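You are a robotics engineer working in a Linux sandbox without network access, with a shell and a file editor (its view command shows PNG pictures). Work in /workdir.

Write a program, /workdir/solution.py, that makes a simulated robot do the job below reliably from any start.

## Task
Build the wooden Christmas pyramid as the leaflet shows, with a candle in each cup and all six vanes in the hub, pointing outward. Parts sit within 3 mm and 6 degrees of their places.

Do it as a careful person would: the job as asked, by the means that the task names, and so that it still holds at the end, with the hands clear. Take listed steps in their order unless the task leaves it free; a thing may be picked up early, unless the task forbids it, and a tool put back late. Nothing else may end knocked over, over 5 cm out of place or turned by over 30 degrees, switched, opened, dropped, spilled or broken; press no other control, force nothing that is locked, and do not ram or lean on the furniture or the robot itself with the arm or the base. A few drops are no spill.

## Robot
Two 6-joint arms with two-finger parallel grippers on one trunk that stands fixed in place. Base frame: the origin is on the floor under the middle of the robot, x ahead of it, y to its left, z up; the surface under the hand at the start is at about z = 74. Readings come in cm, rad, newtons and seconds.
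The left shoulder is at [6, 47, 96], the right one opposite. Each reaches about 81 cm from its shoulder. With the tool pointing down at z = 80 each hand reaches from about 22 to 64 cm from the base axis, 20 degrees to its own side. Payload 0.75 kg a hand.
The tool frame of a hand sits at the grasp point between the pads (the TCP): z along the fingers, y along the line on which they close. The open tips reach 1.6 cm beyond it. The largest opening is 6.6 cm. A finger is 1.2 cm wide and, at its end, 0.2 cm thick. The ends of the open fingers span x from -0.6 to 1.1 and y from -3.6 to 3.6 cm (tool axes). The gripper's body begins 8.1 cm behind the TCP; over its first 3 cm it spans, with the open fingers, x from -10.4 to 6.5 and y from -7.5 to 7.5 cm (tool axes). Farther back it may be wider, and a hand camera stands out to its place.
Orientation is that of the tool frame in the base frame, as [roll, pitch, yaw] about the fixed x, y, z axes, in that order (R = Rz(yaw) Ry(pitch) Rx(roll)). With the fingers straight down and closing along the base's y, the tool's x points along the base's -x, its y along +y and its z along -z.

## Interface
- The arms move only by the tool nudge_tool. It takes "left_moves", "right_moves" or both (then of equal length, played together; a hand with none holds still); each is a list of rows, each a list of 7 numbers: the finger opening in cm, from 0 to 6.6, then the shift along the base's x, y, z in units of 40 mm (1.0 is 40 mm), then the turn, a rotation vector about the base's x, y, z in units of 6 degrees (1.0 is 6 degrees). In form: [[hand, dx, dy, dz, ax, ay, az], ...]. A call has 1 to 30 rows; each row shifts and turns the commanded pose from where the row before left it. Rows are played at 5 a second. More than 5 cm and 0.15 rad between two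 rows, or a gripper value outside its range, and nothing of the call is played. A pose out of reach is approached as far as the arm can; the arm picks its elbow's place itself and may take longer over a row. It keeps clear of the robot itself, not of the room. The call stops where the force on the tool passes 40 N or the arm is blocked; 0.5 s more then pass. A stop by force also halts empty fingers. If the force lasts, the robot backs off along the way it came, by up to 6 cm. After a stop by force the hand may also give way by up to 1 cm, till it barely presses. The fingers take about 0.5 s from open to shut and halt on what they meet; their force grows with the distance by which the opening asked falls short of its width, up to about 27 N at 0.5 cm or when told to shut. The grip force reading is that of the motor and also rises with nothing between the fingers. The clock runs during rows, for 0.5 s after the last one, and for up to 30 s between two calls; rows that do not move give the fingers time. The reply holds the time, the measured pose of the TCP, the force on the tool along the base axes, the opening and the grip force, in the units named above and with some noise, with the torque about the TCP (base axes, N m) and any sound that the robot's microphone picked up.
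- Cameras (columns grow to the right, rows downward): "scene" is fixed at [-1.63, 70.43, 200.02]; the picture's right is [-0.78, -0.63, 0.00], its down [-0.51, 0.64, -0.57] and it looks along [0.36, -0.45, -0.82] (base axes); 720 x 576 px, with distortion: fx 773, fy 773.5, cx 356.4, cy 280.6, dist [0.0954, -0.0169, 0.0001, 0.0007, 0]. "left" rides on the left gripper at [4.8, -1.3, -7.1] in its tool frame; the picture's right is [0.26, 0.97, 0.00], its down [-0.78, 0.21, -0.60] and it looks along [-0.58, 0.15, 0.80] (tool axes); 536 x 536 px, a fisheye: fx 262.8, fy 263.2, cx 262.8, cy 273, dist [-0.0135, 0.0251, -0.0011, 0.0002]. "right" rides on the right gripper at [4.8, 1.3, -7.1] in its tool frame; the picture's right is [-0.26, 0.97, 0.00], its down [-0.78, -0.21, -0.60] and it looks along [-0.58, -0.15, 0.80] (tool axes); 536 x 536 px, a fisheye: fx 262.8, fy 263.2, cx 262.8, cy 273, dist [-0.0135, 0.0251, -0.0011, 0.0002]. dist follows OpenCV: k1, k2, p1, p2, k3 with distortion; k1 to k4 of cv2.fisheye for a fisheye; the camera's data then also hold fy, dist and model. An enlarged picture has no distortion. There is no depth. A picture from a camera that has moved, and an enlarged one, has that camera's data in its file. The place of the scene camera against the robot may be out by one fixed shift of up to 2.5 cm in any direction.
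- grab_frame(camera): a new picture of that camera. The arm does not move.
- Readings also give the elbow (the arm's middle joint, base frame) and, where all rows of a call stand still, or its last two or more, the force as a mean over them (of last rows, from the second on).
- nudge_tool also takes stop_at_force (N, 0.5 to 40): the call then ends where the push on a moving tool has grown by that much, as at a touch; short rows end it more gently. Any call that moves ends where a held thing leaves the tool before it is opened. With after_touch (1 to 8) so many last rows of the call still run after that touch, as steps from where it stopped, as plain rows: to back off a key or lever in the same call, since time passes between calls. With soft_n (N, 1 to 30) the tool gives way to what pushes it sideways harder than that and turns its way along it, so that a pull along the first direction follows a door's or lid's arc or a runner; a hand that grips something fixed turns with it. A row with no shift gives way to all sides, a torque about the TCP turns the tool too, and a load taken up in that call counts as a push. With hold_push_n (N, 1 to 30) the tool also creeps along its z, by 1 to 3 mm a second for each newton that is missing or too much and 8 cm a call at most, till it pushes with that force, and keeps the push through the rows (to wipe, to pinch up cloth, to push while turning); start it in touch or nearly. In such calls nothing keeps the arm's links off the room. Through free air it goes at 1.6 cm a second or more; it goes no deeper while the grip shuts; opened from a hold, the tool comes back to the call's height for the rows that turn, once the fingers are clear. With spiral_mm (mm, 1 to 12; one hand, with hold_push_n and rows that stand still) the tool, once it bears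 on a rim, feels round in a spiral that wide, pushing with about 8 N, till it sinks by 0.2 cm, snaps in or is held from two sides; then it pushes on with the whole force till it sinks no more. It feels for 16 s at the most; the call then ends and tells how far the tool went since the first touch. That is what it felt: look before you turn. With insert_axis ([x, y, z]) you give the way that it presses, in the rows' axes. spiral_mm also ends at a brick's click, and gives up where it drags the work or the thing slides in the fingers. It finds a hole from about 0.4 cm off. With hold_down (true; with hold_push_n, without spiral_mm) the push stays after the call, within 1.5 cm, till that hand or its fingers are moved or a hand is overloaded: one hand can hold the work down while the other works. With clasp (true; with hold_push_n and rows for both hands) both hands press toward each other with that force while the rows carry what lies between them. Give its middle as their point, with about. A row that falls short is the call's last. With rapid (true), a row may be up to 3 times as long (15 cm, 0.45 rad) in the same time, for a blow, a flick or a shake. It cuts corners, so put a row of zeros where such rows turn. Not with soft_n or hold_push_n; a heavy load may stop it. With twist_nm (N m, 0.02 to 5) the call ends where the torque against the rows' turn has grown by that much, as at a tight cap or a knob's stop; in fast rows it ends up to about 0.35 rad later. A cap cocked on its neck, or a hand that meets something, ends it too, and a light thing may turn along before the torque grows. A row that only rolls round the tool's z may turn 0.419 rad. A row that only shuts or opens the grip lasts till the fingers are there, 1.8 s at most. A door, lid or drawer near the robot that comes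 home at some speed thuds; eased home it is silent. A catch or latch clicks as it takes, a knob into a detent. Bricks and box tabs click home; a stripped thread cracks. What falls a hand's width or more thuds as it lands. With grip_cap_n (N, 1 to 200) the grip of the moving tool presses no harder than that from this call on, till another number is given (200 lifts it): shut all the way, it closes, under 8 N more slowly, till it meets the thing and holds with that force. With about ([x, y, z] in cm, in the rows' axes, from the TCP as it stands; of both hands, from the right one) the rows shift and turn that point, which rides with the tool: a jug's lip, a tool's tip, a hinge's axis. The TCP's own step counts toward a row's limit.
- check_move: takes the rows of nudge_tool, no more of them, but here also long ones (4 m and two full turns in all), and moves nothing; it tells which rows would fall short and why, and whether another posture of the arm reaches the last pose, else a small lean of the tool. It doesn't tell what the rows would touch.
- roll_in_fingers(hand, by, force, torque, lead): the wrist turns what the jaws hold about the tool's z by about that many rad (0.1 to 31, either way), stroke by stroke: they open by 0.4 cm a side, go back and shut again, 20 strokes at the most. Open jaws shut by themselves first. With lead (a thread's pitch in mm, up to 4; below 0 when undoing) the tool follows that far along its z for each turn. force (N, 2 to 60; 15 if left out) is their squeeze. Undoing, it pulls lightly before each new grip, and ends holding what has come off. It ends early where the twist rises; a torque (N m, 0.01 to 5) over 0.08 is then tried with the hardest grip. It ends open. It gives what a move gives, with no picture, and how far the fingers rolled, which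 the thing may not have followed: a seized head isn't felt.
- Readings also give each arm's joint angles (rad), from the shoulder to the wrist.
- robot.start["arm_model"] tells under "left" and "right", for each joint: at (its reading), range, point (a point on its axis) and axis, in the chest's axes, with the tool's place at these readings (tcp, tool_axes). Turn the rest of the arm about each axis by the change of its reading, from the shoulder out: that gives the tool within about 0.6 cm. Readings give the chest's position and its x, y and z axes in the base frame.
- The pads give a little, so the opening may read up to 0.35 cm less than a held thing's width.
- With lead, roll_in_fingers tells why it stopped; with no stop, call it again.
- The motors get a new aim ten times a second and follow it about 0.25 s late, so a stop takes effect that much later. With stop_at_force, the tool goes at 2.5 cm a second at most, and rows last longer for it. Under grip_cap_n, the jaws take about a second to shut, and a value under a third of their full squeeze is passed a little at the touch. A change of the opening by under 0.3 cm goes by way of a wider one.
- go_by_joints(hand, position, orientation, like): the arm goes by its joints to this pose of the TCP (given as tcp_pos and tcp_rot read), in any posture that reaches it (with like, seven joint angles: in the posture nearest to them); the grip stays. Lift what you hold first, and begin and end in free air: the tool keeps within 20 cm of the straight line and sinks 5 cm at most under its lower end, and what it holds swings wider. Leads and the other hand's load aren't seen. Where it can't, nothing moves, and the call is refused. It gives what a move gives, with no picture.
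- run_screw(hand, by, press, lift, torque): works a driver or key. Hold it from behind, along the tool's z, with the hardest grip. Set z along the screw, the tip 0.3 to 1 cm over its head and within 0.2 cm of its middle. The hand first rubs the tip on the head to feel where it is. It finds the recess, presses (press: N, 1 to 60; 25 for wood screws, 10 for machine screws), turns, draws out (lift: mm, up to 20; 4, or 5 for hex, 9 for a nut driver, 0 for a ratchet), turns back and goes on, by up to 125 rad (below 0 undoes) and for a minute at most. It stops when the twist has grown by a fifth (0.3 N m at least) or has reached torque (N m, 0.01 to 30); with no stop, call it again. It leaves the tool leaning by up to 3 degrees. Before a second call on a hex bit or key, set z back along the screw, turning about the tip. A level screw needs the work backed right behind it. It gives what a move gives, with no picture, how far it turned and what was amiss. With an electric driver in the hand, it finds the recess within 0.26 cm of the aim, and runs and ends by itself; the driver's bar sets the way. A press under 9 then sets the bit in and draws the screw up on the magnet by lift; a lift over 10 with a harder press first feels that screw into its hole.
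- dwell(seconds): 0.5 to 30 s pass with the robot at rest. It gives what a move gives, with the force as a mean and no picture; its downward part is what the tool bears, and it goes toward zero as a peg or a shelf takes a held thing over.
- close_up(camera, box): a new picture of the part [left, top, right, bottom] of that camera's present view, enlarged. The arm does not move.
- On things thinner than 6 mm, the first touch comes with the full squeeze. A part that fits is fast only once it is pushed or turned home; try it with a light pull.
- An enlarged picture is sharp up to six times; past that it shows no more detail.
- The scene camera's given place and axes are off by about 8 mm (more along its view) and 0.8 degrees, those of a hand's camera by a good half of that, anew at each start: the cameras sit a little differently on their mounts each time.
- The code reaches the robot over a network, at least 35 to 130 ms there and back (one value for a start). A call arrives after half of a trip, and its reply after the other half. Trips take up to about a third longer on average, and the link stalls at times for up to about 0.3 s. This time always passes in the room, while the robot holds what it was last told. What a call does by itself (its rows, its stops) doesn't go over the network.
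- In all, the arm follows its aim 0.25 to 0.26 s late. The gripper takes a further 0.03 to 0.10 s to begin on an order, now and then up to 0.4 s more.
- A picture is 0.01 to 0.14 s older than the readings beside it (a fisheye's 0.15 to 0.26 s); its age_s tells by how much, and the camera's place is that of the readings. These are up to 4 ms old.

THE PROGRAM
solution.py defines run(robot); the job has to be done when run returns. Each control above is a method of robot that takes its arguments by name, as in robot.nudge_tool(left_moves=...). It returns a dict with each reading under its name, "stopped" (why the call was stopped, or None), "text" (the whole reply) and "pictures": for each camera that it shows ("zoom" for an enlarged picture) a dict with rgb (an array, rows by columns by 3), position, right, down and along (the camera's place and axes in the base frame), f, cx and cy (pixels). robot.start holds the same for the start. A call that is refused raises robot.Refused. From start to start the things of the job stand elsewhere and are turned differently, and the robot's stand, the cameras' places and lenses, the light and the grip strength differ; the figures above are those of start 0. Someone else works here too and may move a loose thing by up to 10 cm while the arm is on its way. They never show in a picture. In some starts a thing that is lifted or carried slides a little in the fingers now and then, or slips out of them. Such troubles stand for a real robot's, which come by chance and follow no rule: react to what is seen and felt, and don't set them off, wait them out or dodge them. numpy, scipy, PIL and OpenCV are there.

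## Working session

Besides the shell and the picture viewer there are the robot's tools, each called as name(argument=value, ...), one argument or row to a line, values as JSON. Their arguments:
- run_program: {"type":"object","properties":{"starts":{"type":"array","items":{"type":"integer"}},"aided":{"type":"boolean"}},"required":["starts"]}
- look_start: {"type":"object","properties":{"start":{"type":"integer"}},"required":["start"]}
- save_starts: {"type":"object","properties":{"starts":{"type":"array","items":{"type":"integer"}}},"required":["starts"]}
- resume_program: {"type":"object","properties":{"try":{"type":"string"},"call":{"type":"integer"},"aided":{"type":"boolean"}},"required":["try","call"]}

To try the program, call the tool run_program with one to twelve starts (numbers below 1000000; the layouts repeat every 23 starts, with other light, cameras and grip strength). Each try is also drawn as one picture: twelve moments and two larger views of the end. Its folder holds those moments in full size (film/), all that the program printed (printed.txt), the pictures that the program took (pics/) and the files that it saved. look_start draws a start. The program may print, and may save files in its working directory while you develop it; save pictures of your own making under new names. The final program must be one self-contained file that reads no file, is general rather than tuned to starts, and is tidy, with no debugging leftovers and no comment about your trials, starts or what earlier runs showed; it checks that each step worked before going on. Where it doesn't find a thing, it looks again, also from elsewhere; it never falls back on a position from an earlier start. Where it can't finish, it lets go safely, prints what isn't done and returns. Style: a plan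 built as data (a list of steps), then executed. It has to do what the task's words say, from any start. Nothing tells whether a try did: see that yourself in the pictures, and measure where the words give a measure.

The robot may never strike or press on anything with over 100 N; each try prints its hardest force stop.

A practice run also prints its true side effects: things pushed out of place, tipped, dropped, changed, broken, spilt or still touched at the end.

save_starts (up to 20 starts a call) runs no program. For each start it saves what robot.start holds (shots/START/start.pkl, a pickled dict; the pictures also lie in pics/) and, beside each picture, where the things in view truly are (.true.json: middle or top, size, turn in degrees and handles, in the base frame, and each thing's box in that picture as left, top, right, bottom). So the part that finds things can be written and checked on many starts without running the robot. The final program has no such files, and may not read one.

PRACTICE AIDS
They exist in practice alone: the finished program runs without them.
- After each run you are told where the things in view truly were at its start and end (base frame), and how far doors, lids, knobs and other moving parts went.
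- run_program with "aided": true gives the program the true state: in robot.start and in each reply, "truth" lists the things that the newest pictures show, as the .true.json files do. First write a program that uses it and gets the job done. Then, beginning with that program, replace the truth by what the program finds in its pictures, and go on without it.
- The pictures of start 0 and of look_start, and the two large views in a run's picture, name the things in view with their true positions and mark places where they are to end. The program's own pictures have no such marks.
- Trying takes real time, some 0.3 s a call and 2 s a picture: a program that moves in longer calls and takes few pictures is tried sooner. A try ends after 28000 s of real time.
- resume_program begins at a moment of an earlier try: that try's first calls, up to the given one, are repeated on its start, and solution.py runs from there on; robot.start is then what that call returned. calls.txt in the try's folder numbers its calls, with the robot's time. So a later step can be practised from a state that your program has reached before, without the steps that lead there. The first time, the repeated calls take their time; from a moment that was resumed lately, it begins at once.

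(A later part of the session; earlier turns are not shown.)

run_program(
  starts=[552,553,554,555,556,557,558,559,560,561,562,563],
)

```text
start 552: the program ran to its end; ended at 1717 s after 1149 calls; force stops 0; side effects: none; picture: runs/058_start552/film.png
truly, at the start (base frame, cm): pyramid base middle [51.9, 6.3, 83.0], turned -102.0 degrees; small red candle middle [35.3, 35.8, 78.1], turned -97.0 degrees; small red candle middle [34.8, 31.8, 78.1], turned -97.0 degrees; small red candle middle [34.3, 27.9, 78.1], turned -97.0 degrees; small red candle middle [33.8, 23.9, 78.1], turned -97.0 degrees; carousel spindle middle [43.1, 35.7, 83.4], turned -73.0 degrees; turned fir middle [60.2, 24.9, 78.0], turned -69.0 degrees; red crossbar middle [69.0, 39.8, 74.6], turned 152.0 degrees; fan hub middle [55.5, -17.7, 76.6], turned -89.0 degrees; fan vane middle [41.2, -11.1, 76.6], turned -2.0 degrees; fan vane middle [41.1, -16.1, 76.6], turned -2.0 degrees; fan vane middle [58.9, -28.5, 75.0], turned 35.0 degrees; fan vane middle [31.7, -28.4, 75.9], turned -62.0 degrees; fan vane middle [47.2, -30.5, 75.0], turned -23.0 degrees; fan vane middle [46.9, -46.0, 75.0], turned 50.0 degrees; vane block middle [36.6, -23.5, 75.3], turned -92.0 degrees
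truly, at the end (base frame, cm): pyramid base middle [51.9, 6.3, 83.0], turned -102.0 degrees; small red candle middle [56.9, -1.4, 79.8], turned -69.0 degrees; small red candle middle [47.0, 14.1, 79.8], turned -147.0 degrees; small red candle middle [44.2, 1.3, 79.8], turned -178.0 degrees; small red candle middle [59.7, 11.3, 79.8], turned 129.0 degrees; carousel spindle middle [51.9, 6.3, 86.1], turned 95.0 degrees; turned fir middle [52.0, 6.2, 82.6], turned -4.0 degrees; red crossbar middle [51.9, 6.3, 91.1], turned 78.0 degrees; fan hub middle [51.9, 6.3, 95.8], turned 38.0 degrees; fan vane middle [45.9, 1.6, 95.5], turned -142.0 degrees; fan vane middle [44.9, 9.1, 95.5], turned 158.0 degrees; fan vane middle [58.9, 3.4, 95.5], turned -22.0 degrees; fan vane middle [51.0, 13.8, 95.5], turned 96.0 degrees; fan vane middle [57.9, 10.9, 95.5], turned 38.0 degrees; fan vane middle [53.0, -1.2, 95.5], turned -82.0 degrees; candle block middle [34.6, 29.9, 75.0], turned -97.0 degrees
Setback: the left arm stopped in row 14 (left hand): the held thing left the tool; the commanded pose is now the measured one
The pyramid is built.

start 553: the program ran to its end; ended at 1673 s after 1174 calls; force stops 0; side effects: none; picture: runs/058_start553/film.png
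truly, at the start (base frame, cm): pyramid base middle [52.9, 11.3, 83.0], turned -167.0 degrees; small red candle middle [32.8, 41.7, 78.1], turned -74.0 degrees; small red candle middle [33.9, 37.8, 78.1], turned -74.0 degrees; small red candle middle [35.0, 34.0, 78.1], turned -74.0 degrees; small red candle middle [36.1, 30.1, 78.1], turned -74.0 degrees; carousel spindle middle [50.3, 43.9, 84.4], turned -89.0 degrees; turned fir middle [63.3, 30.7, 78.0], turned -76.0 degrees; red crossbar middle [67.5, 45.6, 74.6], turned -149.0 degrees; fan hub middle [64.5, -9.1, 76.6], turned -3.0 degrees; fan vane middle [46.8, -11.7, 75.0], turned 90.0 degrees; fan vane middle [34.2, 18.9, 75.0], turned -110.0 degrees; fan vane middle [32.7, -32.8, 75.0], turned -101.0 degrees; fan vane middle [35.8, -6.6, 76.0], turned -96.0 degrees; fan vane middle [57.1, -21.1, 75.0], turned -178.0 degrees; fan vane middle [43.2, -34.5, 75.3], turned 85.0 degrees; vane block middle [37.3, -21.5, 75.3], turned -89.0 degrees
truly, at the end (base frame, cm): pyramid base middle [47.5, 12.1, 83.0], turned -157.0 degrees; small red candle middle [39.0, 15.6, 79.8], turned -160.0 degrees; small red candle middle [56.0, 8.6, 79.8], turned 8.0 degrees; small red candle middle [44.0, 3.6, 79.8], turned -142.0 degrees; small red candle middle [51.0, 20.6, 79.8], turned -53.0 degrees; carousel spindle middle [47.5, 12.1, 86.1], turned -110.0 degrees; turned fir middle [47.5, 12.1, 82.6], turned -147.0 degrees; red crossbar middle [47.5, 12.1, 91.1], turned -157.0 degrees; fan hub middle [47.5, 12.1, 95.8], turned -119.0 degrees; fan vane middle [55.1, 12.2, 95.5], turned 1.0 degrees; fan vane middle [51.3, 18.7, 95.5], turned 59.0 degrees; fan vane middle [43.7, 18.7, 95.5], turned 119.0 degrees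; fan vane middle [43.8, 5.5, 95.5], turned -119.0 degrees; fan vane middle [51.4, 5.6, 95.5], turned -59.0 degrees; fan vane middle [39.9, 11.9, 95.5], turned -179.0 degrees; candle block middle [34.8, 35.8, 75.0], turned -75.0 degrees
Setback: the vane does not get down to the table here
The pyramid is built.

start 554: the program ran to its end; ended at 1841 s after 1257 calls; force stops 0; side effects: none; picture: runs/058_start554/film.png
truly, at the start (base frame, cm): pyramid base middle [57.2, 16.5, 83.0], turned -87.0 degrees; small red candle middle [41.2, 44.8, 78.1], turned -81.0 degrees; small red candle middle [41.9, 40.8, 78.1], turned -81.0 degrees; small red candle middle [42.5, 36.9, 78.1], turned -81.0 degrees; small red candle middle [43.1, 32.9, 78.1], turned -81.0 degrees; carousel spindle middle [55.9, 59.5, 83.4], turned -160.0 degrees; turned fir middle [60.1, 36.7, 78.0], turned -21.0 degrees; red crossbar middle [75.9, 36.8, 74.6], turned -91.0 degrees; fan hub middle [68.2, -13.3, 76.6], turned -43.0 degrees; fan vane middle [36.6, -15.3, 75.0], turned -100.0 degrees; fan vane middle [52.0, -1.0, 75.0], turned -51.0 degrees; fan vane middle [38.6, 13.2, 75.0], turned 95.0 degrees; fan vane middle [52.5, -33.1, 75.0], turned -124.0 degrees; fan vane middle [54.3, -14.0, 75.0], turned -97.0 degrees; fan vane middle [45.8, -23.8, 76.6], turned 0.0 degrees; candle block middle [42.2, 38.8, 75.0], turned -81.0 degrees
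truly, at the end (base frame, cm): pyramid base middle [54.4, 17.8, 83.0], turned -82.0 degrees; small red candle middle [47.2, 23.4, 79.8], turned -141.0 degrees; small red candle middle [61.7, 12.2, 79.8], turned 97.0 degrees; small red candle middle [60.1, 25.1, 79.8], turned 7.0 degrees; small red candle middle [48.8, 10.5, 79.8], turned -97.0 degrees; carousel spindle middle [54.4, 17.8, 86.1], turned 108.0 degrees; turned fir middle [54.5, 17.8, 82.6], turned -43.0 degrees; red crossbar middle [54.5, 17.8, 91.1], turned -82.0 degrees; fan hub middle [54.4, 17.8, 95.8], turned -95.0 degrees; fan vane middle [48.3, 22.3, 95.5], turned 142.0 degrees; fan vane middle [55.1, 25.3, 95.5], turned 85.0 degrees; fan vane middle [53.7, 10.2, 95.5], turned -95.0 degrees; fan vane middle [60.5, 13.4, 95.5], turned -35.0 degrees; fan vane middle [61.3, 20.8, 95.5], turned 23.0 degrees; fan vane middle [47.5, 14.7, 95.5], turned -155.0 degrees; candle block middle [42.3, 38.7, 75.0], turned -81.0 degrees
The pyramid is built.

start 555: the program ran to its end; ended at 2079 s after 1388 calls; force stops 0; side effects: none; picture: runs/058_start555/film.png
truly, at the start (base frame, cm): pyramid base middle [59.5, 11.7, 83.0], turned -103.0 degrees; small red candle middle [39.1, 44.3, 78.1], turned -95.0 degrees; small red candle middle [38.8, 40.3, 78.1], turned -95.0 degrees; small red candle middle [38.5, 36.3, 78.1], turned -95.0 degrees; small red candle middle [38.2, 32.3, 78.1], turned -95.0 degrees; carousel spindle middle [49.9, 52.9, 83.9], turned -22.0 degrees; turned fir middle [41.2, 9.0, 78.0], turned -88.0 degrees; red crossbar middle [57.0, 30.5, 74.6], turned -18.0 degrees; fan hub middle [58.3, -21.9, 76.6], turned -70.0 degrees; fan vane middle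 [56.2, -13.3, 75.0], turned 174.0 degrees; fan vane middle [44.5, -5.6, 76.6], turned 0.0 degrees; fan vane middle [44.4, -10.6, 76.6], turned 0.0 degrees; fan vane middle [48.2, -25.4, 75.0], turned -83.0 degrees; fan vane middle [60.7, -35.7, 75.0], turned -52.0 degrees; fan vane middle [47.0, -43.7, 75.0], turned -124.0 degrees; vane block middle [40.2, -13.1, 75.3], turned -90.0 degrees
truly, at the end (base frame, cm): pyramid base middle [56.3, 11.2, 83.0], turned -110.0 degrees; small red candle middle [60.2, 2.8, 79.8], turned 83.0 degrees; small red candle middle [64.7, 15.0, 79.8], turned -81.0 degrees; small red candle middle [48.0, 7.4, 79.8], turned -97.0 degrees; small red candle middle [52.5, 19.6, 79.8], turned -139.0 degrees; carousel spindle middle [56.3, 11.2, 86.1], turned 68.0 degrees; turned fir middle [56.3, 11.1, 82.6], turned -104.0 degrees; red crossbar middle [56.3, 11.2, 91.1], turned -110.0 degrees; fan hub middle [56.3, 11.2, 95.8], turned 89.0 degrees; fan vane middle [62.9, 14.8, 95.5], turned 28.0 degrees; fan vane middle [56.6, 18.7, 95.5], turned 86.0 degrees; fan vane middle [49.8, 15.1, 95.5], turned 149.0 degrees; fan vane middle [62.7, 7.2, 95.5], turned -31.0 degrees; fan vane middle [49.6, 7.6, 95.5], turned -151.0 degrees; fan vane middle [56.1, 3.6, 95.5], turned -91.0 degrees; candle block middle [38.7, 38.4, 75.0], turned -94.0 degrees
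Setback: the hub is not where it was
The pyramid is built.

start 556: the program ran to its end; ended at 1638 s after 1144 calls; force stops 0; side effects: none; picture: runs/058_start556/film.png
truly, at the start (base frame, cm): pyramid base middle [48.3, 2.4, 83.0], turned -90.0 degrees; small red candle middle [39.4, 40.8, 78.1], turned -96.0 degrees; small red candle middle [39.0, 36.9, 78.1], turned -96.0 degrees; small red candle middle [38.5, 32.9, 78.1], turned -96.0 degrees; small red candle middle [38.1, 28.9, 78.1], turned -96.0 degrees; carousel spindle middle [57.7, 42.9, 83.9], turned -80.0 degrees; turned fir middle [48.1, 21.7, 78.0], turned 7.0 degrees; red crossbar middle [58.7, 24.7, 74.6], turned 110.0 degrees; fan hub middle [61.0, -15.7, 76.6], turned -171.0 degrees; fan vane middle [31.4, 16.3, 75.0], turned -130.0 degrees; fan vane middle [32.3, -9.2, 76.0], turned 98.0 degrees; fan vane middle [32.4, -49.7, 75.0], turned 138.0 degrees; fan vane middle [48.0, -27.1, 75.0], turned -11.0 degrees; fan vane middle [33.5, -24.0, 76.6], turned -4.0 degrees; fan vane middle [49.8, -43.6, 75.0], turned -31.0 degrees; vane block middle [29.9, -16.2, 75.3], turned -94.0 degrees
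truly, at the end (base frame, cm): pyramid base middle [48.3, 2.4, 83.0], turned -90.0 degrees; small red candle middle [54.9, -4.1, 79.8], turned 178.0 degrees; small red candle middle [41.9, -4.1, 79.8], turned -89.0 degrees; small red candle middle [41.8, 8.8, 79.8], turned -135.0 degrees; small red candle middle [54.8, 8.9, 79.8], turned 75.0 degrees; carousel spindle middle [48.4, 2.4, 86.1], turned -52.0 degrees; turned fir middle [48.4, 2.4, 82.6], turned 128.0 degrees; red crossbar middle [48.4, 2.4, 91.1], turned 90.0 degrees; fan hub middle [48.4, 2.3, 95.8], turned 89.0 degrees; fan vane middle [41.8, 6.1, 95.5], turned 152.0 degrees; fan vane middle [48.4, -5.2, 95.5], turned -89.0 degrees; fan vane middle [55.0, 6.1, 95.5], turned 29.0 degrees; fan vane middle [54.9, -1.5, 95.5], turned -31.0 degrees; fan vane middle [41.8, -1.4, 95.5], turned -150.0 degrees; fan vane middle [48.5, 9.9, 95.5], turned 89.0 degrees; candle block middle [39.0, 34.9, 75.0], turned -95.0 degrees
The pyramid is built.

start 557: the program ran to its end; ended at 1867 s after 1291 calls; force stops 0; side effects: none; picture: runs/058_start557/film.png
truly, at the start (base frame, cm): pyramid base middle [54.5, 0.4, 83.0], turned 19.0 degrees; small red candle middle [34.6, 28.9, 78.1], turned -84.0 degrees; small red candle middle [35.0, 25.0, 78.1], turned -84.0 degrees; small red candle middle [35.4, 21.0, 78.1], turned -84.0 degrees; small red candle middle [35.9, 17.0, 78.1], turned -84.0 degrees; carousel spindle middle [49.2, 41.6, 83.9], turned 66.0 degrees; turned fir middle [55.5, 20.8, 78.0], turned 65.0 degrees; red crossbar middle [70.9, 22.7, 74.6], turned -8.0 degrees; fan hub middle [46.5, -22.9, 76.6], turned 96.0 degrees; fan vane middle [33.3, -4.3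, 75.0], turned 46.0 degrees; fan vane middle [59.8, -32.2, 75.0], turned -105.0 degrees; fan vane middle [31.6, -40.2, 75.0], turned -112.0 degrees; fan vane middle [41.2, -31.5, 76.6], turned 0.0 degrees; fan vane middle [31.1, -26.7, 75.0], turned 75.0 degrees; fan vane middle [57.7, -42.9, 75.0], turned -23.0 degrees; candle block middle [35.2, 23.0, 75.0], turned -84.0 degrees
truly, at the end (base frame, cm): pyramid base middle [54.6, 0.4, 83.0], turned 19.0 degrees; small red candle middle [46.3, 4.4, 79.8], turned -144.0 degrees; small red candle middle [62.9, -3.6, 79.8], turned -177.0 degrees; small red candle middle [50.6, -7.9, 79.8], turned -40.0 degrees; small red candle middle [58.6, 8.7, 79.8], turned -163.0 degrees; carousel spindle middle [54.6, 0.4, 86.1], turned -39.0 degrees; turned fir middle [54.6, 0.4, 82.6], turned 1.0 degrees; red crossbar middle [54.6, 0.4, 91.1], turned -161.0 degrees; fan hub middle [54.6, 0.4, 95.8], turned -52.0 degrees; fan vane middle [57.4, 7.4, 95.5], turned 68.0 degrees; fan vane middle [59.4, -5.5, 95.4], turned -51.0 degrees; fan vane middle [47.1, -0.7, 95.5], turned -172.0 degrees; fan vane middle [49.9, 6.3, 95.5], turned 128.0 degrees; fan vane middle [52.0, -6.7, 95.5], turned -109.0 degrees; fan vane middle [62.1, 1.5, 95.5], turned 8.0 degrees; vane block middle [37.0, -29.0, 75.3], turned -90.0 degrees
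The pyramid is built.

start 558: the program ran to its end; ended at 1537 s after 667 calls; force stops 0; side effects: none; picture: runs/058_start558/film.png
truly, at the start (base frame, cm): pyramid base middle [50.9, 13.4, 83.0], turned -78.0 degrees; small red candle middle [28.8, 43.2, 78.1], turned -73.0 degrees; small red candle middle [30.0, 39.4, 78.1], turned -73.0 degrees; small red candle middle [31.1, 35.6, 78.1], turned -73.0 degrees; small red candle middle [32.3, 31.7, 78.1], turned -73.0 degrees; carousel spindle middle [58.3, 59.3, 83.9], turned -169.0 degrees; turned fir middle [51.3, 36.7, 78.0], turned 22.0 degrees; red crossbar middle [64.0, 45.9, 74.6], turned 0.0 degrees; fan hub middle [49.9, -11.6, 76.6], turned -66.0 degrees; fan vane middle [29.1, 13.1, 75.0], turned -164.0 degrees; fan vane middle [36.2, -6.5, 76.6], turned 0.0 degrees; fan vane middle [36.2, -11.5, 76.6], turned 0.0 degrees; fan vane middle [27.9, -31.7, 75.0], turned -95.0 degrees; fan vane middle [36.2, -21.5, 76.6], turned 0.0 degrees; fan vane middle [51.6, -25.7, 75.0], turned -7.0 degrees; vane block middle [32.0, -14.0, 75.3], turned -90.0 degrees
truly, at the end (base frame, cm): pyramid base middle [50.9, 13.4, 83.0], turned -78.0 degrees; small red candle middle [45.9, 5.7, 79.8], turned -164.0 degrees; small red candle middle [55.9, 21.0, 79.8], turned 16.0 degrees; small red candle middle [58.6, 8.3, 79.8], turned -78.0 degrees; carousel spindle middle [61.7, 28.1, 76.8], turned 107.0 degrees; turned fir middle [51.3, 37.6, 78.0], turned 23.0 degrees; red crossbar middle [64.0, 45.9, 74.6], turned 0.0 degrees; fan hub middle [49.9, -11.6, 76.6], turned -66.0 degrees; fan vane middle [36.2, -6.5, 76.6], turned 0.0 degrees; fan vane middle [36.2, -11.5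, 76.6], turned 0.0 degrees; fan vane middle [27.9, -31.7, 75.0], turned -95.0 degrees; fan vane middle [36.2, -21.5, 76.6], turned 0.0 degrees; fan vane middle [51.6, -25.7, 75.0], turned -7.0 degrees; candle block middle [30.7, 37.5, 75.0], turned -73.0 degrees; spindle block middle [47.0, 47.0, 75.0], turned -90.0 degrees
Setback: the left arm stopped in row 24 (left hand): the held thing left the tool; the commanded pose is now the measured one
Setback: the spindle is not where it was
Setback: the spindle is not where it was
Setback: the spindle is not where it was
Setback: the spindle is not where it was
Setback: the spindle is not where it was
Setback: the spindle is not where it was
Setback: the spindle is not where it was
Setback: the spindle is not where it was
Setback: the spindle is not where it was
Setback: the spindle is not where it was
Setback: the spindle is not where it was
Setback: the spindle is not where it was
Setback: the spindle is not where it was
Setback: the spindle is not where it was
Setback: the spindle is not where it was
Setback: the spindle is not where it was
Setback: the spindle is not where it was
Setback: the spindle is not where it was
Setback: the spindle is not where it was
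Setback: the spindle is not where it was
Setback: the spindle is not where it was
Setback: the spindle is not where it was
Setback: the spindle is not where it was
Not done: spindle in the bearing, fir over the spindle, crossbar on the posts, hub on the spindle, vane 1 in the hub, vane 2 in the hub, vane 3 in the hub, vane 4 in the hub, vane 5 in the hub, vane 6 in the hub

start 559: the program ran to its end; ended at 2014 s after 1336 calls; force stops 0; side effects: none; picture: runs/058_start559/film.png
truly, at the start (base frame, cm): pyramid base middle [55.8, 2.8, 83.0], turned -89.0 degrees; small red candle middle [33.7, 35.2, 78.1], turned -78.0 degrees; small red candle middle [34.5, 31.3, 78.1], turned -78.0 degrees; small red candle middle [35.4, 27.4, 78.1], turned -78.0 degrees; small red candle middle [36.3, 23.5, 78.1], turned -78.0 degrees; carousel spindle middle [49.2, 41.8, 83.9], turned 141.0 degrees; turned fir middle [32.1, 9.8, 78.0], turned -159.0 degrees; red crossbar middle [65.3, 31.5, 74.6], turned -134.0 degrees; fan hub middle [58.2, -18.2, 76.6], turned -53.0 degrees; fan vane middle [35.0, -7.7, 75.0], turned 133.0 degrees; fan vane middle [44.4, -19.7, 75.0], turned 97.0 degrees; fan vane middle [43.0, -49.1, 75.0], turned -2.0 degrees; fan vane middle [41.2, -31.5, 76.6], turned 0.0 degrees; fan vane middle [62.8, -33.8, 75.0], turned 109.0 degrees; fan vane middle [37.5, -43.3, 76.0], turned 0.0 degrees; candle block middle [35.0, 29.4, 75.0], turned -78.0 degrees
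truly, at the end (base frame, cm): pyramid base middle [53.1, 2.5, 83.0], turned -102.0 degrees; small red candle middle [58.1, -5.2, 79.8], turned -134.0 degrees; small red candle middle [48.0, 10.2, 79.8], turned -57.0 degrees; small red candle middle [60.8, 7.5, 79.8], turned -71.0 degrees; small red candle middle [45.4, -2.6, 79.8], turned 106.0 degrees; carousel spindle middle [53.1, 2.5, 86.1], turned 47.0 degrees; turned fir middle [53.2, 2.5, 82.6], turned -14.0 degrees; red crossbar middle [53.1, 2.4, 91.1], turned 78.0 degrees; fan hub middle [53.1, 2.5, 95.8], turned 131.0 degrees; fan vane middle [55.5, 9.7, 95.5], turned 71.0 degrees; fan vane middle [50.7, -4.7, 95.5], turned -108.0 degrees; fan vane middle [58.1, -3.2, 95.5], turned -49.0 degrees; fan vane middle [48.1, 8.2, 95.5], turned 131.0 degrees; fan vane middle [60.5, 3.9, 95.5], turned 11.0 degrees; fan vane middle [45.7, 0.9, 95.5], turned -167.0 degrees; candle block middle [34.9, 29.4, 75.0], turned -77.0 degrees
The pyramid is built.

start 560: the program ran to its end; ended at 1693 s after 1168 calls; force stops 0; side effects: none; picture: runs/058_start560/film.png
truly, at the start (base frame, cm): pyramid base middle [51.1, -3.3, 83.0], turned 90.0 degrees; small red candle middle [27.9, 29.2, 78.1], turned -78.0 degrees; small red candle middle [28.8, 25.3, 78.1], turned -78.0 degrees; small red candle middle [29.7, 21.4, 78.1], turned -78.0 degrees; small red candle middle [30.5, 17.5, 78.1], turned -78.0 degrees; carousel spindle middle [38.2, 24.6, 83.4], turned 103.0 degrees; turned fir middle [30.6, -2.9, 78.0], turned 42.0 degrees; red crossbar middle [58.3, 24.1, 74.6], turned 53.0 degrees; fan hub middle [57.5, -26.9, 76.6], turned -75.0 degrees; fan vane middle [41.7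, -20.1, 75.0], turned -177.0 degrees; fan vane middle [30.7, -13.6, 75.0], turned 177.0 degrees; fan vane middle [26.3, -34.9, 75.0], turned 86.0 degrees; fan vane middle [45.4, -29.6, 75.0], turned -13.0 degrees; fan vane middle [48.8, -41.0, 75.0], turned -10.0 degrees; fan vane middle [34.7, -44.8, 75.3], turned 93.0 degrees; spindle block middle [42.5, 15.9, 75.0], turned -88.0 degrees
truly, at the end (base frame, cm): pyramid base middle [51.1, -3.3, 83.0], turned 90.0 degrees; small red candle middle [57.7, -9.8, 79.8], turned -90.0 degrees; small red candle middle [57.7, 3.2, 79.8], turned 106.0 degrees; small red candle middle [44.6, 3.2, 79.8], turned -120.0 degrees; small red candle middle [44.7, -9.9, 79.8], turned 150.0 degrees; carousel spindle middle [51.1, -3.3, 86.1], turned -30.0 degrees; turned fir middle [51.2, -3.3, 82.6], turned -48.0 degrees; red crossbar middle [51.2, -3.3, 91.1], turned -90.0 degrees; fan hub middle [51.2, -3.4, 95.8], turned -162.0 degrees; fan vane middle [49.7, -10.8, 95.5], turned -100.0 degrees; fan vane middle [52.8, 4.0, 95.5], turned 78.0 degrees; fan vane middle [43.9, -5.7, 95.5], turned -162.0 degrees; fan vane middle [58.4, -1.1, 95.5], turned 18.0 degrees; fan vane middle [56.8, -8.4, 95.5], turned -41.0 degrees; fan vane middle [45.6, 1.8, 95.5], turned 136.0 degrees; vane block middle [32.0, -34.0, 75.3], turned -90.0 degrees
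The pyramid is built.

start 561: the program ran to its end; ended at 1673 s after 1146 calls; force stops 0; side effects: none; picture: runs/058_start561/film.png
truly, at the start (base frame, cm): pyramid base middle [54.2, -1.1, 83.0], turned 174.0 degrees; small red candle middle [33.9, 25.2, 78.1], turned -84.0 degrees; small red candle middle [34.3, 21.2, 78.1], turned -84.0 degrees; small red candle middle [34.8, 17.3, 78.1], turned -84.0 degrees; small red candle middle [35.2, 13.3, 78.1], turned -84.0 degrees; carousel spindle middle [47.8, 43.6, 83.9], turned 152.0 degrees; turned fir middle [32.7, 34.2, 78.0], turned -80.0 degrees; red crossbar middle [69.9, 21.2, 74.6], turned -103.0 degrees; fan hub middle [62.8, -20.8, 76.6], turned -88.0 degrees; fan vane middle [34.3, 1.9, 75.0], turned 137.0 degrees; fan vane middle [49.8, -21.1, 75.0], turned 102.0 degrees; fan vane middle [56.6, -48.7, 75.0], turned -13.0 degrees; fan vane middle [63.5, -36.1, 75.0], turned -51.0 degrees; fan vane middle [39.8, -31.9, 76.6], turned 10.0 degrees; fan vane middle [40.7, -36.8, 76.6], turned 10.0 degrees; candle block middle [34.5, 19.3, 75.0], turned -84.0 degrees
truly, at the end (base frame, cm): pyramid base middle [54.2, -1.2, 83.0], turned 174.0 degrees; small red candle middle [47.0, -7.0, 79.8], turned 54.0 degrees; small red candle middle [59.9, -8.4, 79.8], turned -111.0 degrees; small red candle middle [48.5, 6.0, 79.8], turned -51.0 degrees; small red candle middle [61.4, 4.5, 79.8], turned 173.0 degrees; carousel spindle middle [54.2, -1.2, 86.1], turned -22.0 degrees; turned fir middle [54.2, -1.3, 82.6], turned -25.0 degrees; red crossbar middle [54.3, -1.2, 91.1], turned 174.0 degrees; fan hub middle [54.2, -1.3, 95.8], turned 77.0 degrees; fan vane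 middle [48.6, 3.9, 95.5], turned 137.0 degrees; fan vane middle [55.9, 6.1, 95.5], turned 77.0 degrees; fan vane middle [61.4, 1.0, 95.5], turned 17.0 degrees; fan vane middle [59.8, -6.4, 95.5], turned -43.0 degrees; fan vane middle [46.9, -3.3, 95.5], turned -165.0 degrees; fan vane middle [52.5, -8.7, 95.5], turned -103.0 degrees; vane block middle [34.5, -25.4, 75.3], turned -79.0 degrees
The pyramid is built.

start 562: the program ran to its end; ended at 1730 s after 1207 calls; force stops 0; side effects: none; picture: runs/058_start562/film.png
truly, at the start (base frame, cm): pyramid base middle [54.8, 9.0, 83.0], turned -90.0 degrees; small red candle middle [36.2, 43.8, 78.1], turned -92.0 degrees; small red candle middle [36.0, 39.8, 78.1], turned -92.0 degrees; small red candle middle [35.8, 35.8, 78.1], turned -92.0 degrees; small red candle middle [35.7, 31.8, 78.1], turned -92.0 degrees; carousel spindle middle [35.4, 55.7, 83.9], turned -81.0 degrees; turned fir middle [38.4, 24.0, 78.0], turned -42.0 degrees; red crossbar middle [54.4, 30.0, 74.6], turned -18.0 degrees; fan hub middle [60.0, -13.9, 76.6], turned 137.0 degrees; fan vane middle [32.2, -4.8, 75.0], turned -99.0 degrees; fan vane middle [37.6, 7.6, 75.0], turned -47.0 degrees; fan vane middle [41.9, -18.5, 76.6], turned 0.0 degrees; fan vane middle [54.0, -36.6, 75.0], turned -110.0 degrees; fan vane middle [41.8, -28.5, 76.6], turned 0.0 degrees; fan vane middle [30.6, -28.5, 75.0], turned 79.0 degrees; candle block middle [35.9, 37.8, 75.0], turned -92.0 degrees
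truly, at the end (base frame, cm): pyramid base middle [54.8, 9.0, 83.0], turned -90.0 degrees; small red candle middle [48.4, 2.5, 79.8], turned 165.0 degrees; small red candle middle [61.4, 2.6, 79.8], turned -44.0 degrees; small red candle middle [48.3, 15.5, 79.8], turned 165.0 degrees; small red candle middle [61.3, 15.6, 79.8], turned 135.0 degrees; carousel spindle middle [54.8, 9.0, 86.1], turned 134.0 degrees; turned fir middle [54.8, 9.0, 82.6], turned -133.0 degrees; red crossbar middle [54.9, 9.1, 91.1], turned 90.0 degrees; fan hub middle [54.8, 9.0, 95.8], turned -6.0 degrees; fan vane middle [52.0, 16.0, 95.5], turned 111.0 degrees; fan vane middle [59.3, 15.1, 95.5], turned 54.0 degrees; fan vane middle [47.3, 9.8, 95.5], turned 174.0 degrees; fan vane middle [62.4, 8.1, 95.5], turned -6.0 degrees; fan vane middle [50.4, 2.9, 95.5], turned -126.0 degrees; fan vane middle [57.9, 2.0, 95.5], turned -66.0 degrees; candle block middle [36.0, 37.9, 75.0], turned -93.0 degrees
Setback: the fir is not where it was
The pyramid is built.

start 563: the program ran to its end; ended at 1836 s after 1257 calls; force stops 0; side effects: none; picture: runs/058_start563/film.png
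truly, at the start (base frame, cm): pyramid base middle [52.4, 0.5, 83.0], turned -93.0 degrees; small red candle middle [34.1, 32.6, 78.1], turned -96.0 degrees; small red candle middle [33.7, 28.6, 78.1], turned -96.0 degrees; small red candle middle [33.3, 24.7, 78.1], turned -96.0 degrees; small red candle middle [32.9, 20.7, 78.1], turned -96.0 degrees; carousel spindle middle [51.5, 20.4, 83.4], turned -130.0 degrees; turned fir middle [31.7, 10.7, 78.0], turned 111.0 degrees; red crossbar middle [64.7, 22.0, 74.6], turned -109.0 degrees; fan hub middle [57.9, -35.0, 76.6], turned -163.0 degrees; fan vane middle [43.2, -19.2, 76.6], turned -1.0 degrees; fan vane middle [33.6, -13.1, 75.0], turned -172.0 degrees; fan vane middle [62.0, -19.8, 75.0], turned 106.0 degrees; fan vane middle [47.3, -33.5, 75.0], turned -97.0 degrees; fan vane middle [33.5, -26.5, 75.0], turned -104.0 degrees; fan vane middle [39.1, -45.7, 76.1], turned 67.0 degrees; vane block middle [38.9, -31.7, 75.3], turned -91.0 degrees
truly, at the end (base frame, cm): pyramid base middle [48.9, 1.3, 83.0], turned -82.0 degrees; small red candle middle [41.5, 6.8, 79.8], turned 158.0 degrees; small red candle middle [56.4, -4.2, 79.8], turned -97.0 degrees; small red candle middle [43.5, -6.0, 79.8], turned -5.0 degrees; small red candle middle [54.4, 8.7, 79.8], turned 158.0 degrees; carousel spindle middle [48.9, 1.3, 86.1], turned -131.0 degrees; turned fir middle [49.0, 1.2, 82.6], turned -96.0 degrees; red crossbar middle [49.0, 1.4, 91.1], turned -82.0 degrees; fan hub middle [48.9, 1.3, 95.8], turned 82.0 degrees; fan vane middle [41.9, -1.6, 95.5], turned -158.0 degrees; fan vane middle [42.8, 5.8, 95.5], turned 145.0 degrees; fan vane middle [55.9, 4.2, 95.5], turned 22.0 degrees; fan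 vane middle [50.0, 8.8, 95.5], turned 82.0 degrees; fan vane middle [54.9, -3.4, 95.5], turned -38.0 degrees; fan vane middle [48.0, -6.3, 95.5], turned -96.0 degrees; vane block middle [38.8, -31.6, 75.3], turned -90.0 degrees
Setback: the jaws missed the vane
The pyramid is built.
```

View /workdir/runs/058_start558/film.png

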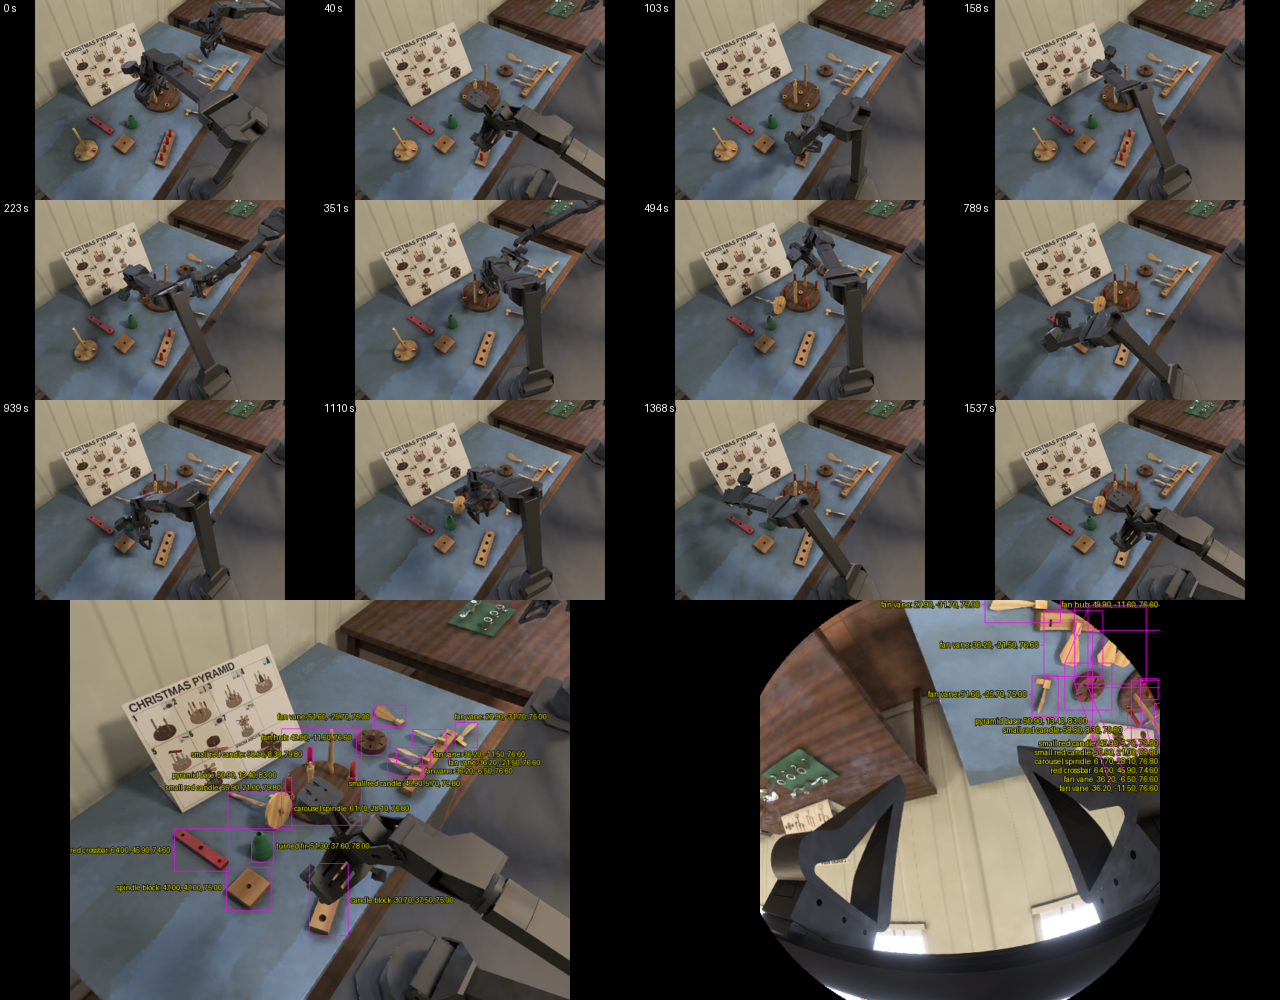

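```bash
cd /workdir; ls runs/058_start558/pics/*.png | xargs -n1 basename | tr '\n' ' '; cat raw.py; cat dev/tl.py
```

```text
000_left.png 000_right.png 000_scene.png 007_left.png 011_left.png 015_left.png 018_left.png 022_left.png 026_left.png 032_right.png 035_right.png 039_right.png 043_right.png 046_right.png 050_right.png 056_zoom.png 058_left.png 062_zoom.png 065_zoom.png 071_zoom.png 075_zoom.png 077_left.png 083_zoom.png 085_zoom.png 090_zoom.png 092_zoom.png 108_zoom.png 110_zoom.png 115_zoom.png 118_left.png 121_zoom.png 124_zoom.png 132_zoom.png 136_zoom.png 138_left.png 144_zoom.png 146_zoom.png 149_zoom.png 151_zoom.png 170_zoom.png 172_zoom.png 178_zoom.png 180_left.png 183_zoom.png 187_zoom.png 192_zoom.png 197_zoom.png 199_left.png 203_zoom.png 206_zoom.png 210_zoom.png 212_zoom.png 231_zoom.png 233_zoom.png 238_zoom.png 240_left.png 243_zoom.png 246_zoom.png 252_zoom.png 255_zoom.png 257_left.png 262_zoom.png 264_zoom.png 267_zoom.png 269_zoom.png 285_zoom.png 287_zoom.png 293_zoom.png 295_left.png 298_zoom.png 301_zoom.png 306_zoom.png 312_left.png 316_left.png 321_left.png 325_left.png 328_zoom.png 331_left.png 334_zoom.png 344_left.png 349_left.png 353_left.png 357_left.png 362_left.png 366_left.png 370_left.png 376_left.png 380_left.png 385_left.png 389_left.png 393_left.png 398_left.png 402_left.png 406_left.png 410_left.png 415_left.png 419_left.png 422_left.png 426_left.png 430_left.png 433_left.png 436_left.png 439_left.png 443_left.png 448_left.png 451_left.png 455_left.png 459_left.png 463_left.png 467_left.png 470_left.png 473_left.png 477_left.png 482_left.png 486_left.png 490_left.png 493_left.png 498_left.png 502_left.png 506_left.png 509_left.png 513_left.png 518_left.png 521_left.png 525_left.png 529_left.png 533_left.png 538_left.png 542_left.png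 545_left.png 548_left.png 552_left.png 557_left.png 561_left.png 565_left.png 569_left.png 572_left.png 576_left.png 582_left.png 585_left.png 588_left.png 592_left.png 596_left.png 601_left.png 605_left.png 608_left.png 612_left.png 615_left.png 619_left.png 624_left.png 629_left.png 633_left.png 636_left.png 639_left.png 642_left.png 645_left.png 650_left.png 654_left.png 659_left.png 663_left.png 667_left.png 672_left.png 676_left.png 680_left.png 685_left.png 689_left.png 694_left.png 697_left.png 701_left.png 705_left.png 709_left.png 713_left.png 717_left.png 722_left.png 726_left.png import sys,cv2,numpy as np,glob
run=sys.argv[1].replace('_','_start');cols=int(sys.argv[2]);size=int(sys.argv[3]);ims=[]
for n in sys.argv[4:]:
    im=cv2.resize(cv2.imread(glob.glob(f'/workdir/runs/{run}/pics/{int(n):03d}_*.png')[0]),(size,size),interpolation=cv2.INTER_AREA)
    cv2.putText(im,n,(4,16),0,.5,(255,255,255),1,cv2.LINE_AA);ims.append(im)
ims+=[0*ims[0]]*(-len(ims)%cols)
cv2.imwrite('/workdir/m.png',np.vstack([np.hstack(ims[i:i+cols]) for i in range(0,len(ims),cols)]))
"""tl.py RUN from to: calls with picture numbers and camera places."""
import sys,glob,os,json
d='/workdir/runs/%s/'%sys.argv[1].replace('_','_start');a,b=map(int,sys.argv[2:4])
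fs=iter(sorted((f for f in glob.glob(d+'pics/*.png') if '/000_' not in f),key=lambda f:int(os.path.basename(f).split('_')[0])));out=[];n=0
for l in open(d+'calls.txt'):
    w=l.split()
    if w[-1] in('close_up','grab_frame'):
        f=next(fs);p=json.load(open(f[:-3]+'json'))['position']
        if a<=int(w[0])<=b and (len(sys.argv)<5 or w[-1]=='grab_frame'): out.append('n'*(n>0)+(str(n) if n>1 else '')+f" {w[0]}@{float(w[1]):.0f}=#{os.path.basename(f).replace('_','')[:-4].lstrip('0').rstrip('oomefight')}({p[0]:.0f},{p[1]:.0f},{p[2]:.0f})")
        n=0
    n+=w[-1]=='nudge_tool'
print(*out)
```

save_starts(
  starts=[558],
)

```text
shots/558: start.pkl, pics/000_scene.true.json, pics/000_right.true.json, pics/000_left.true.json
```

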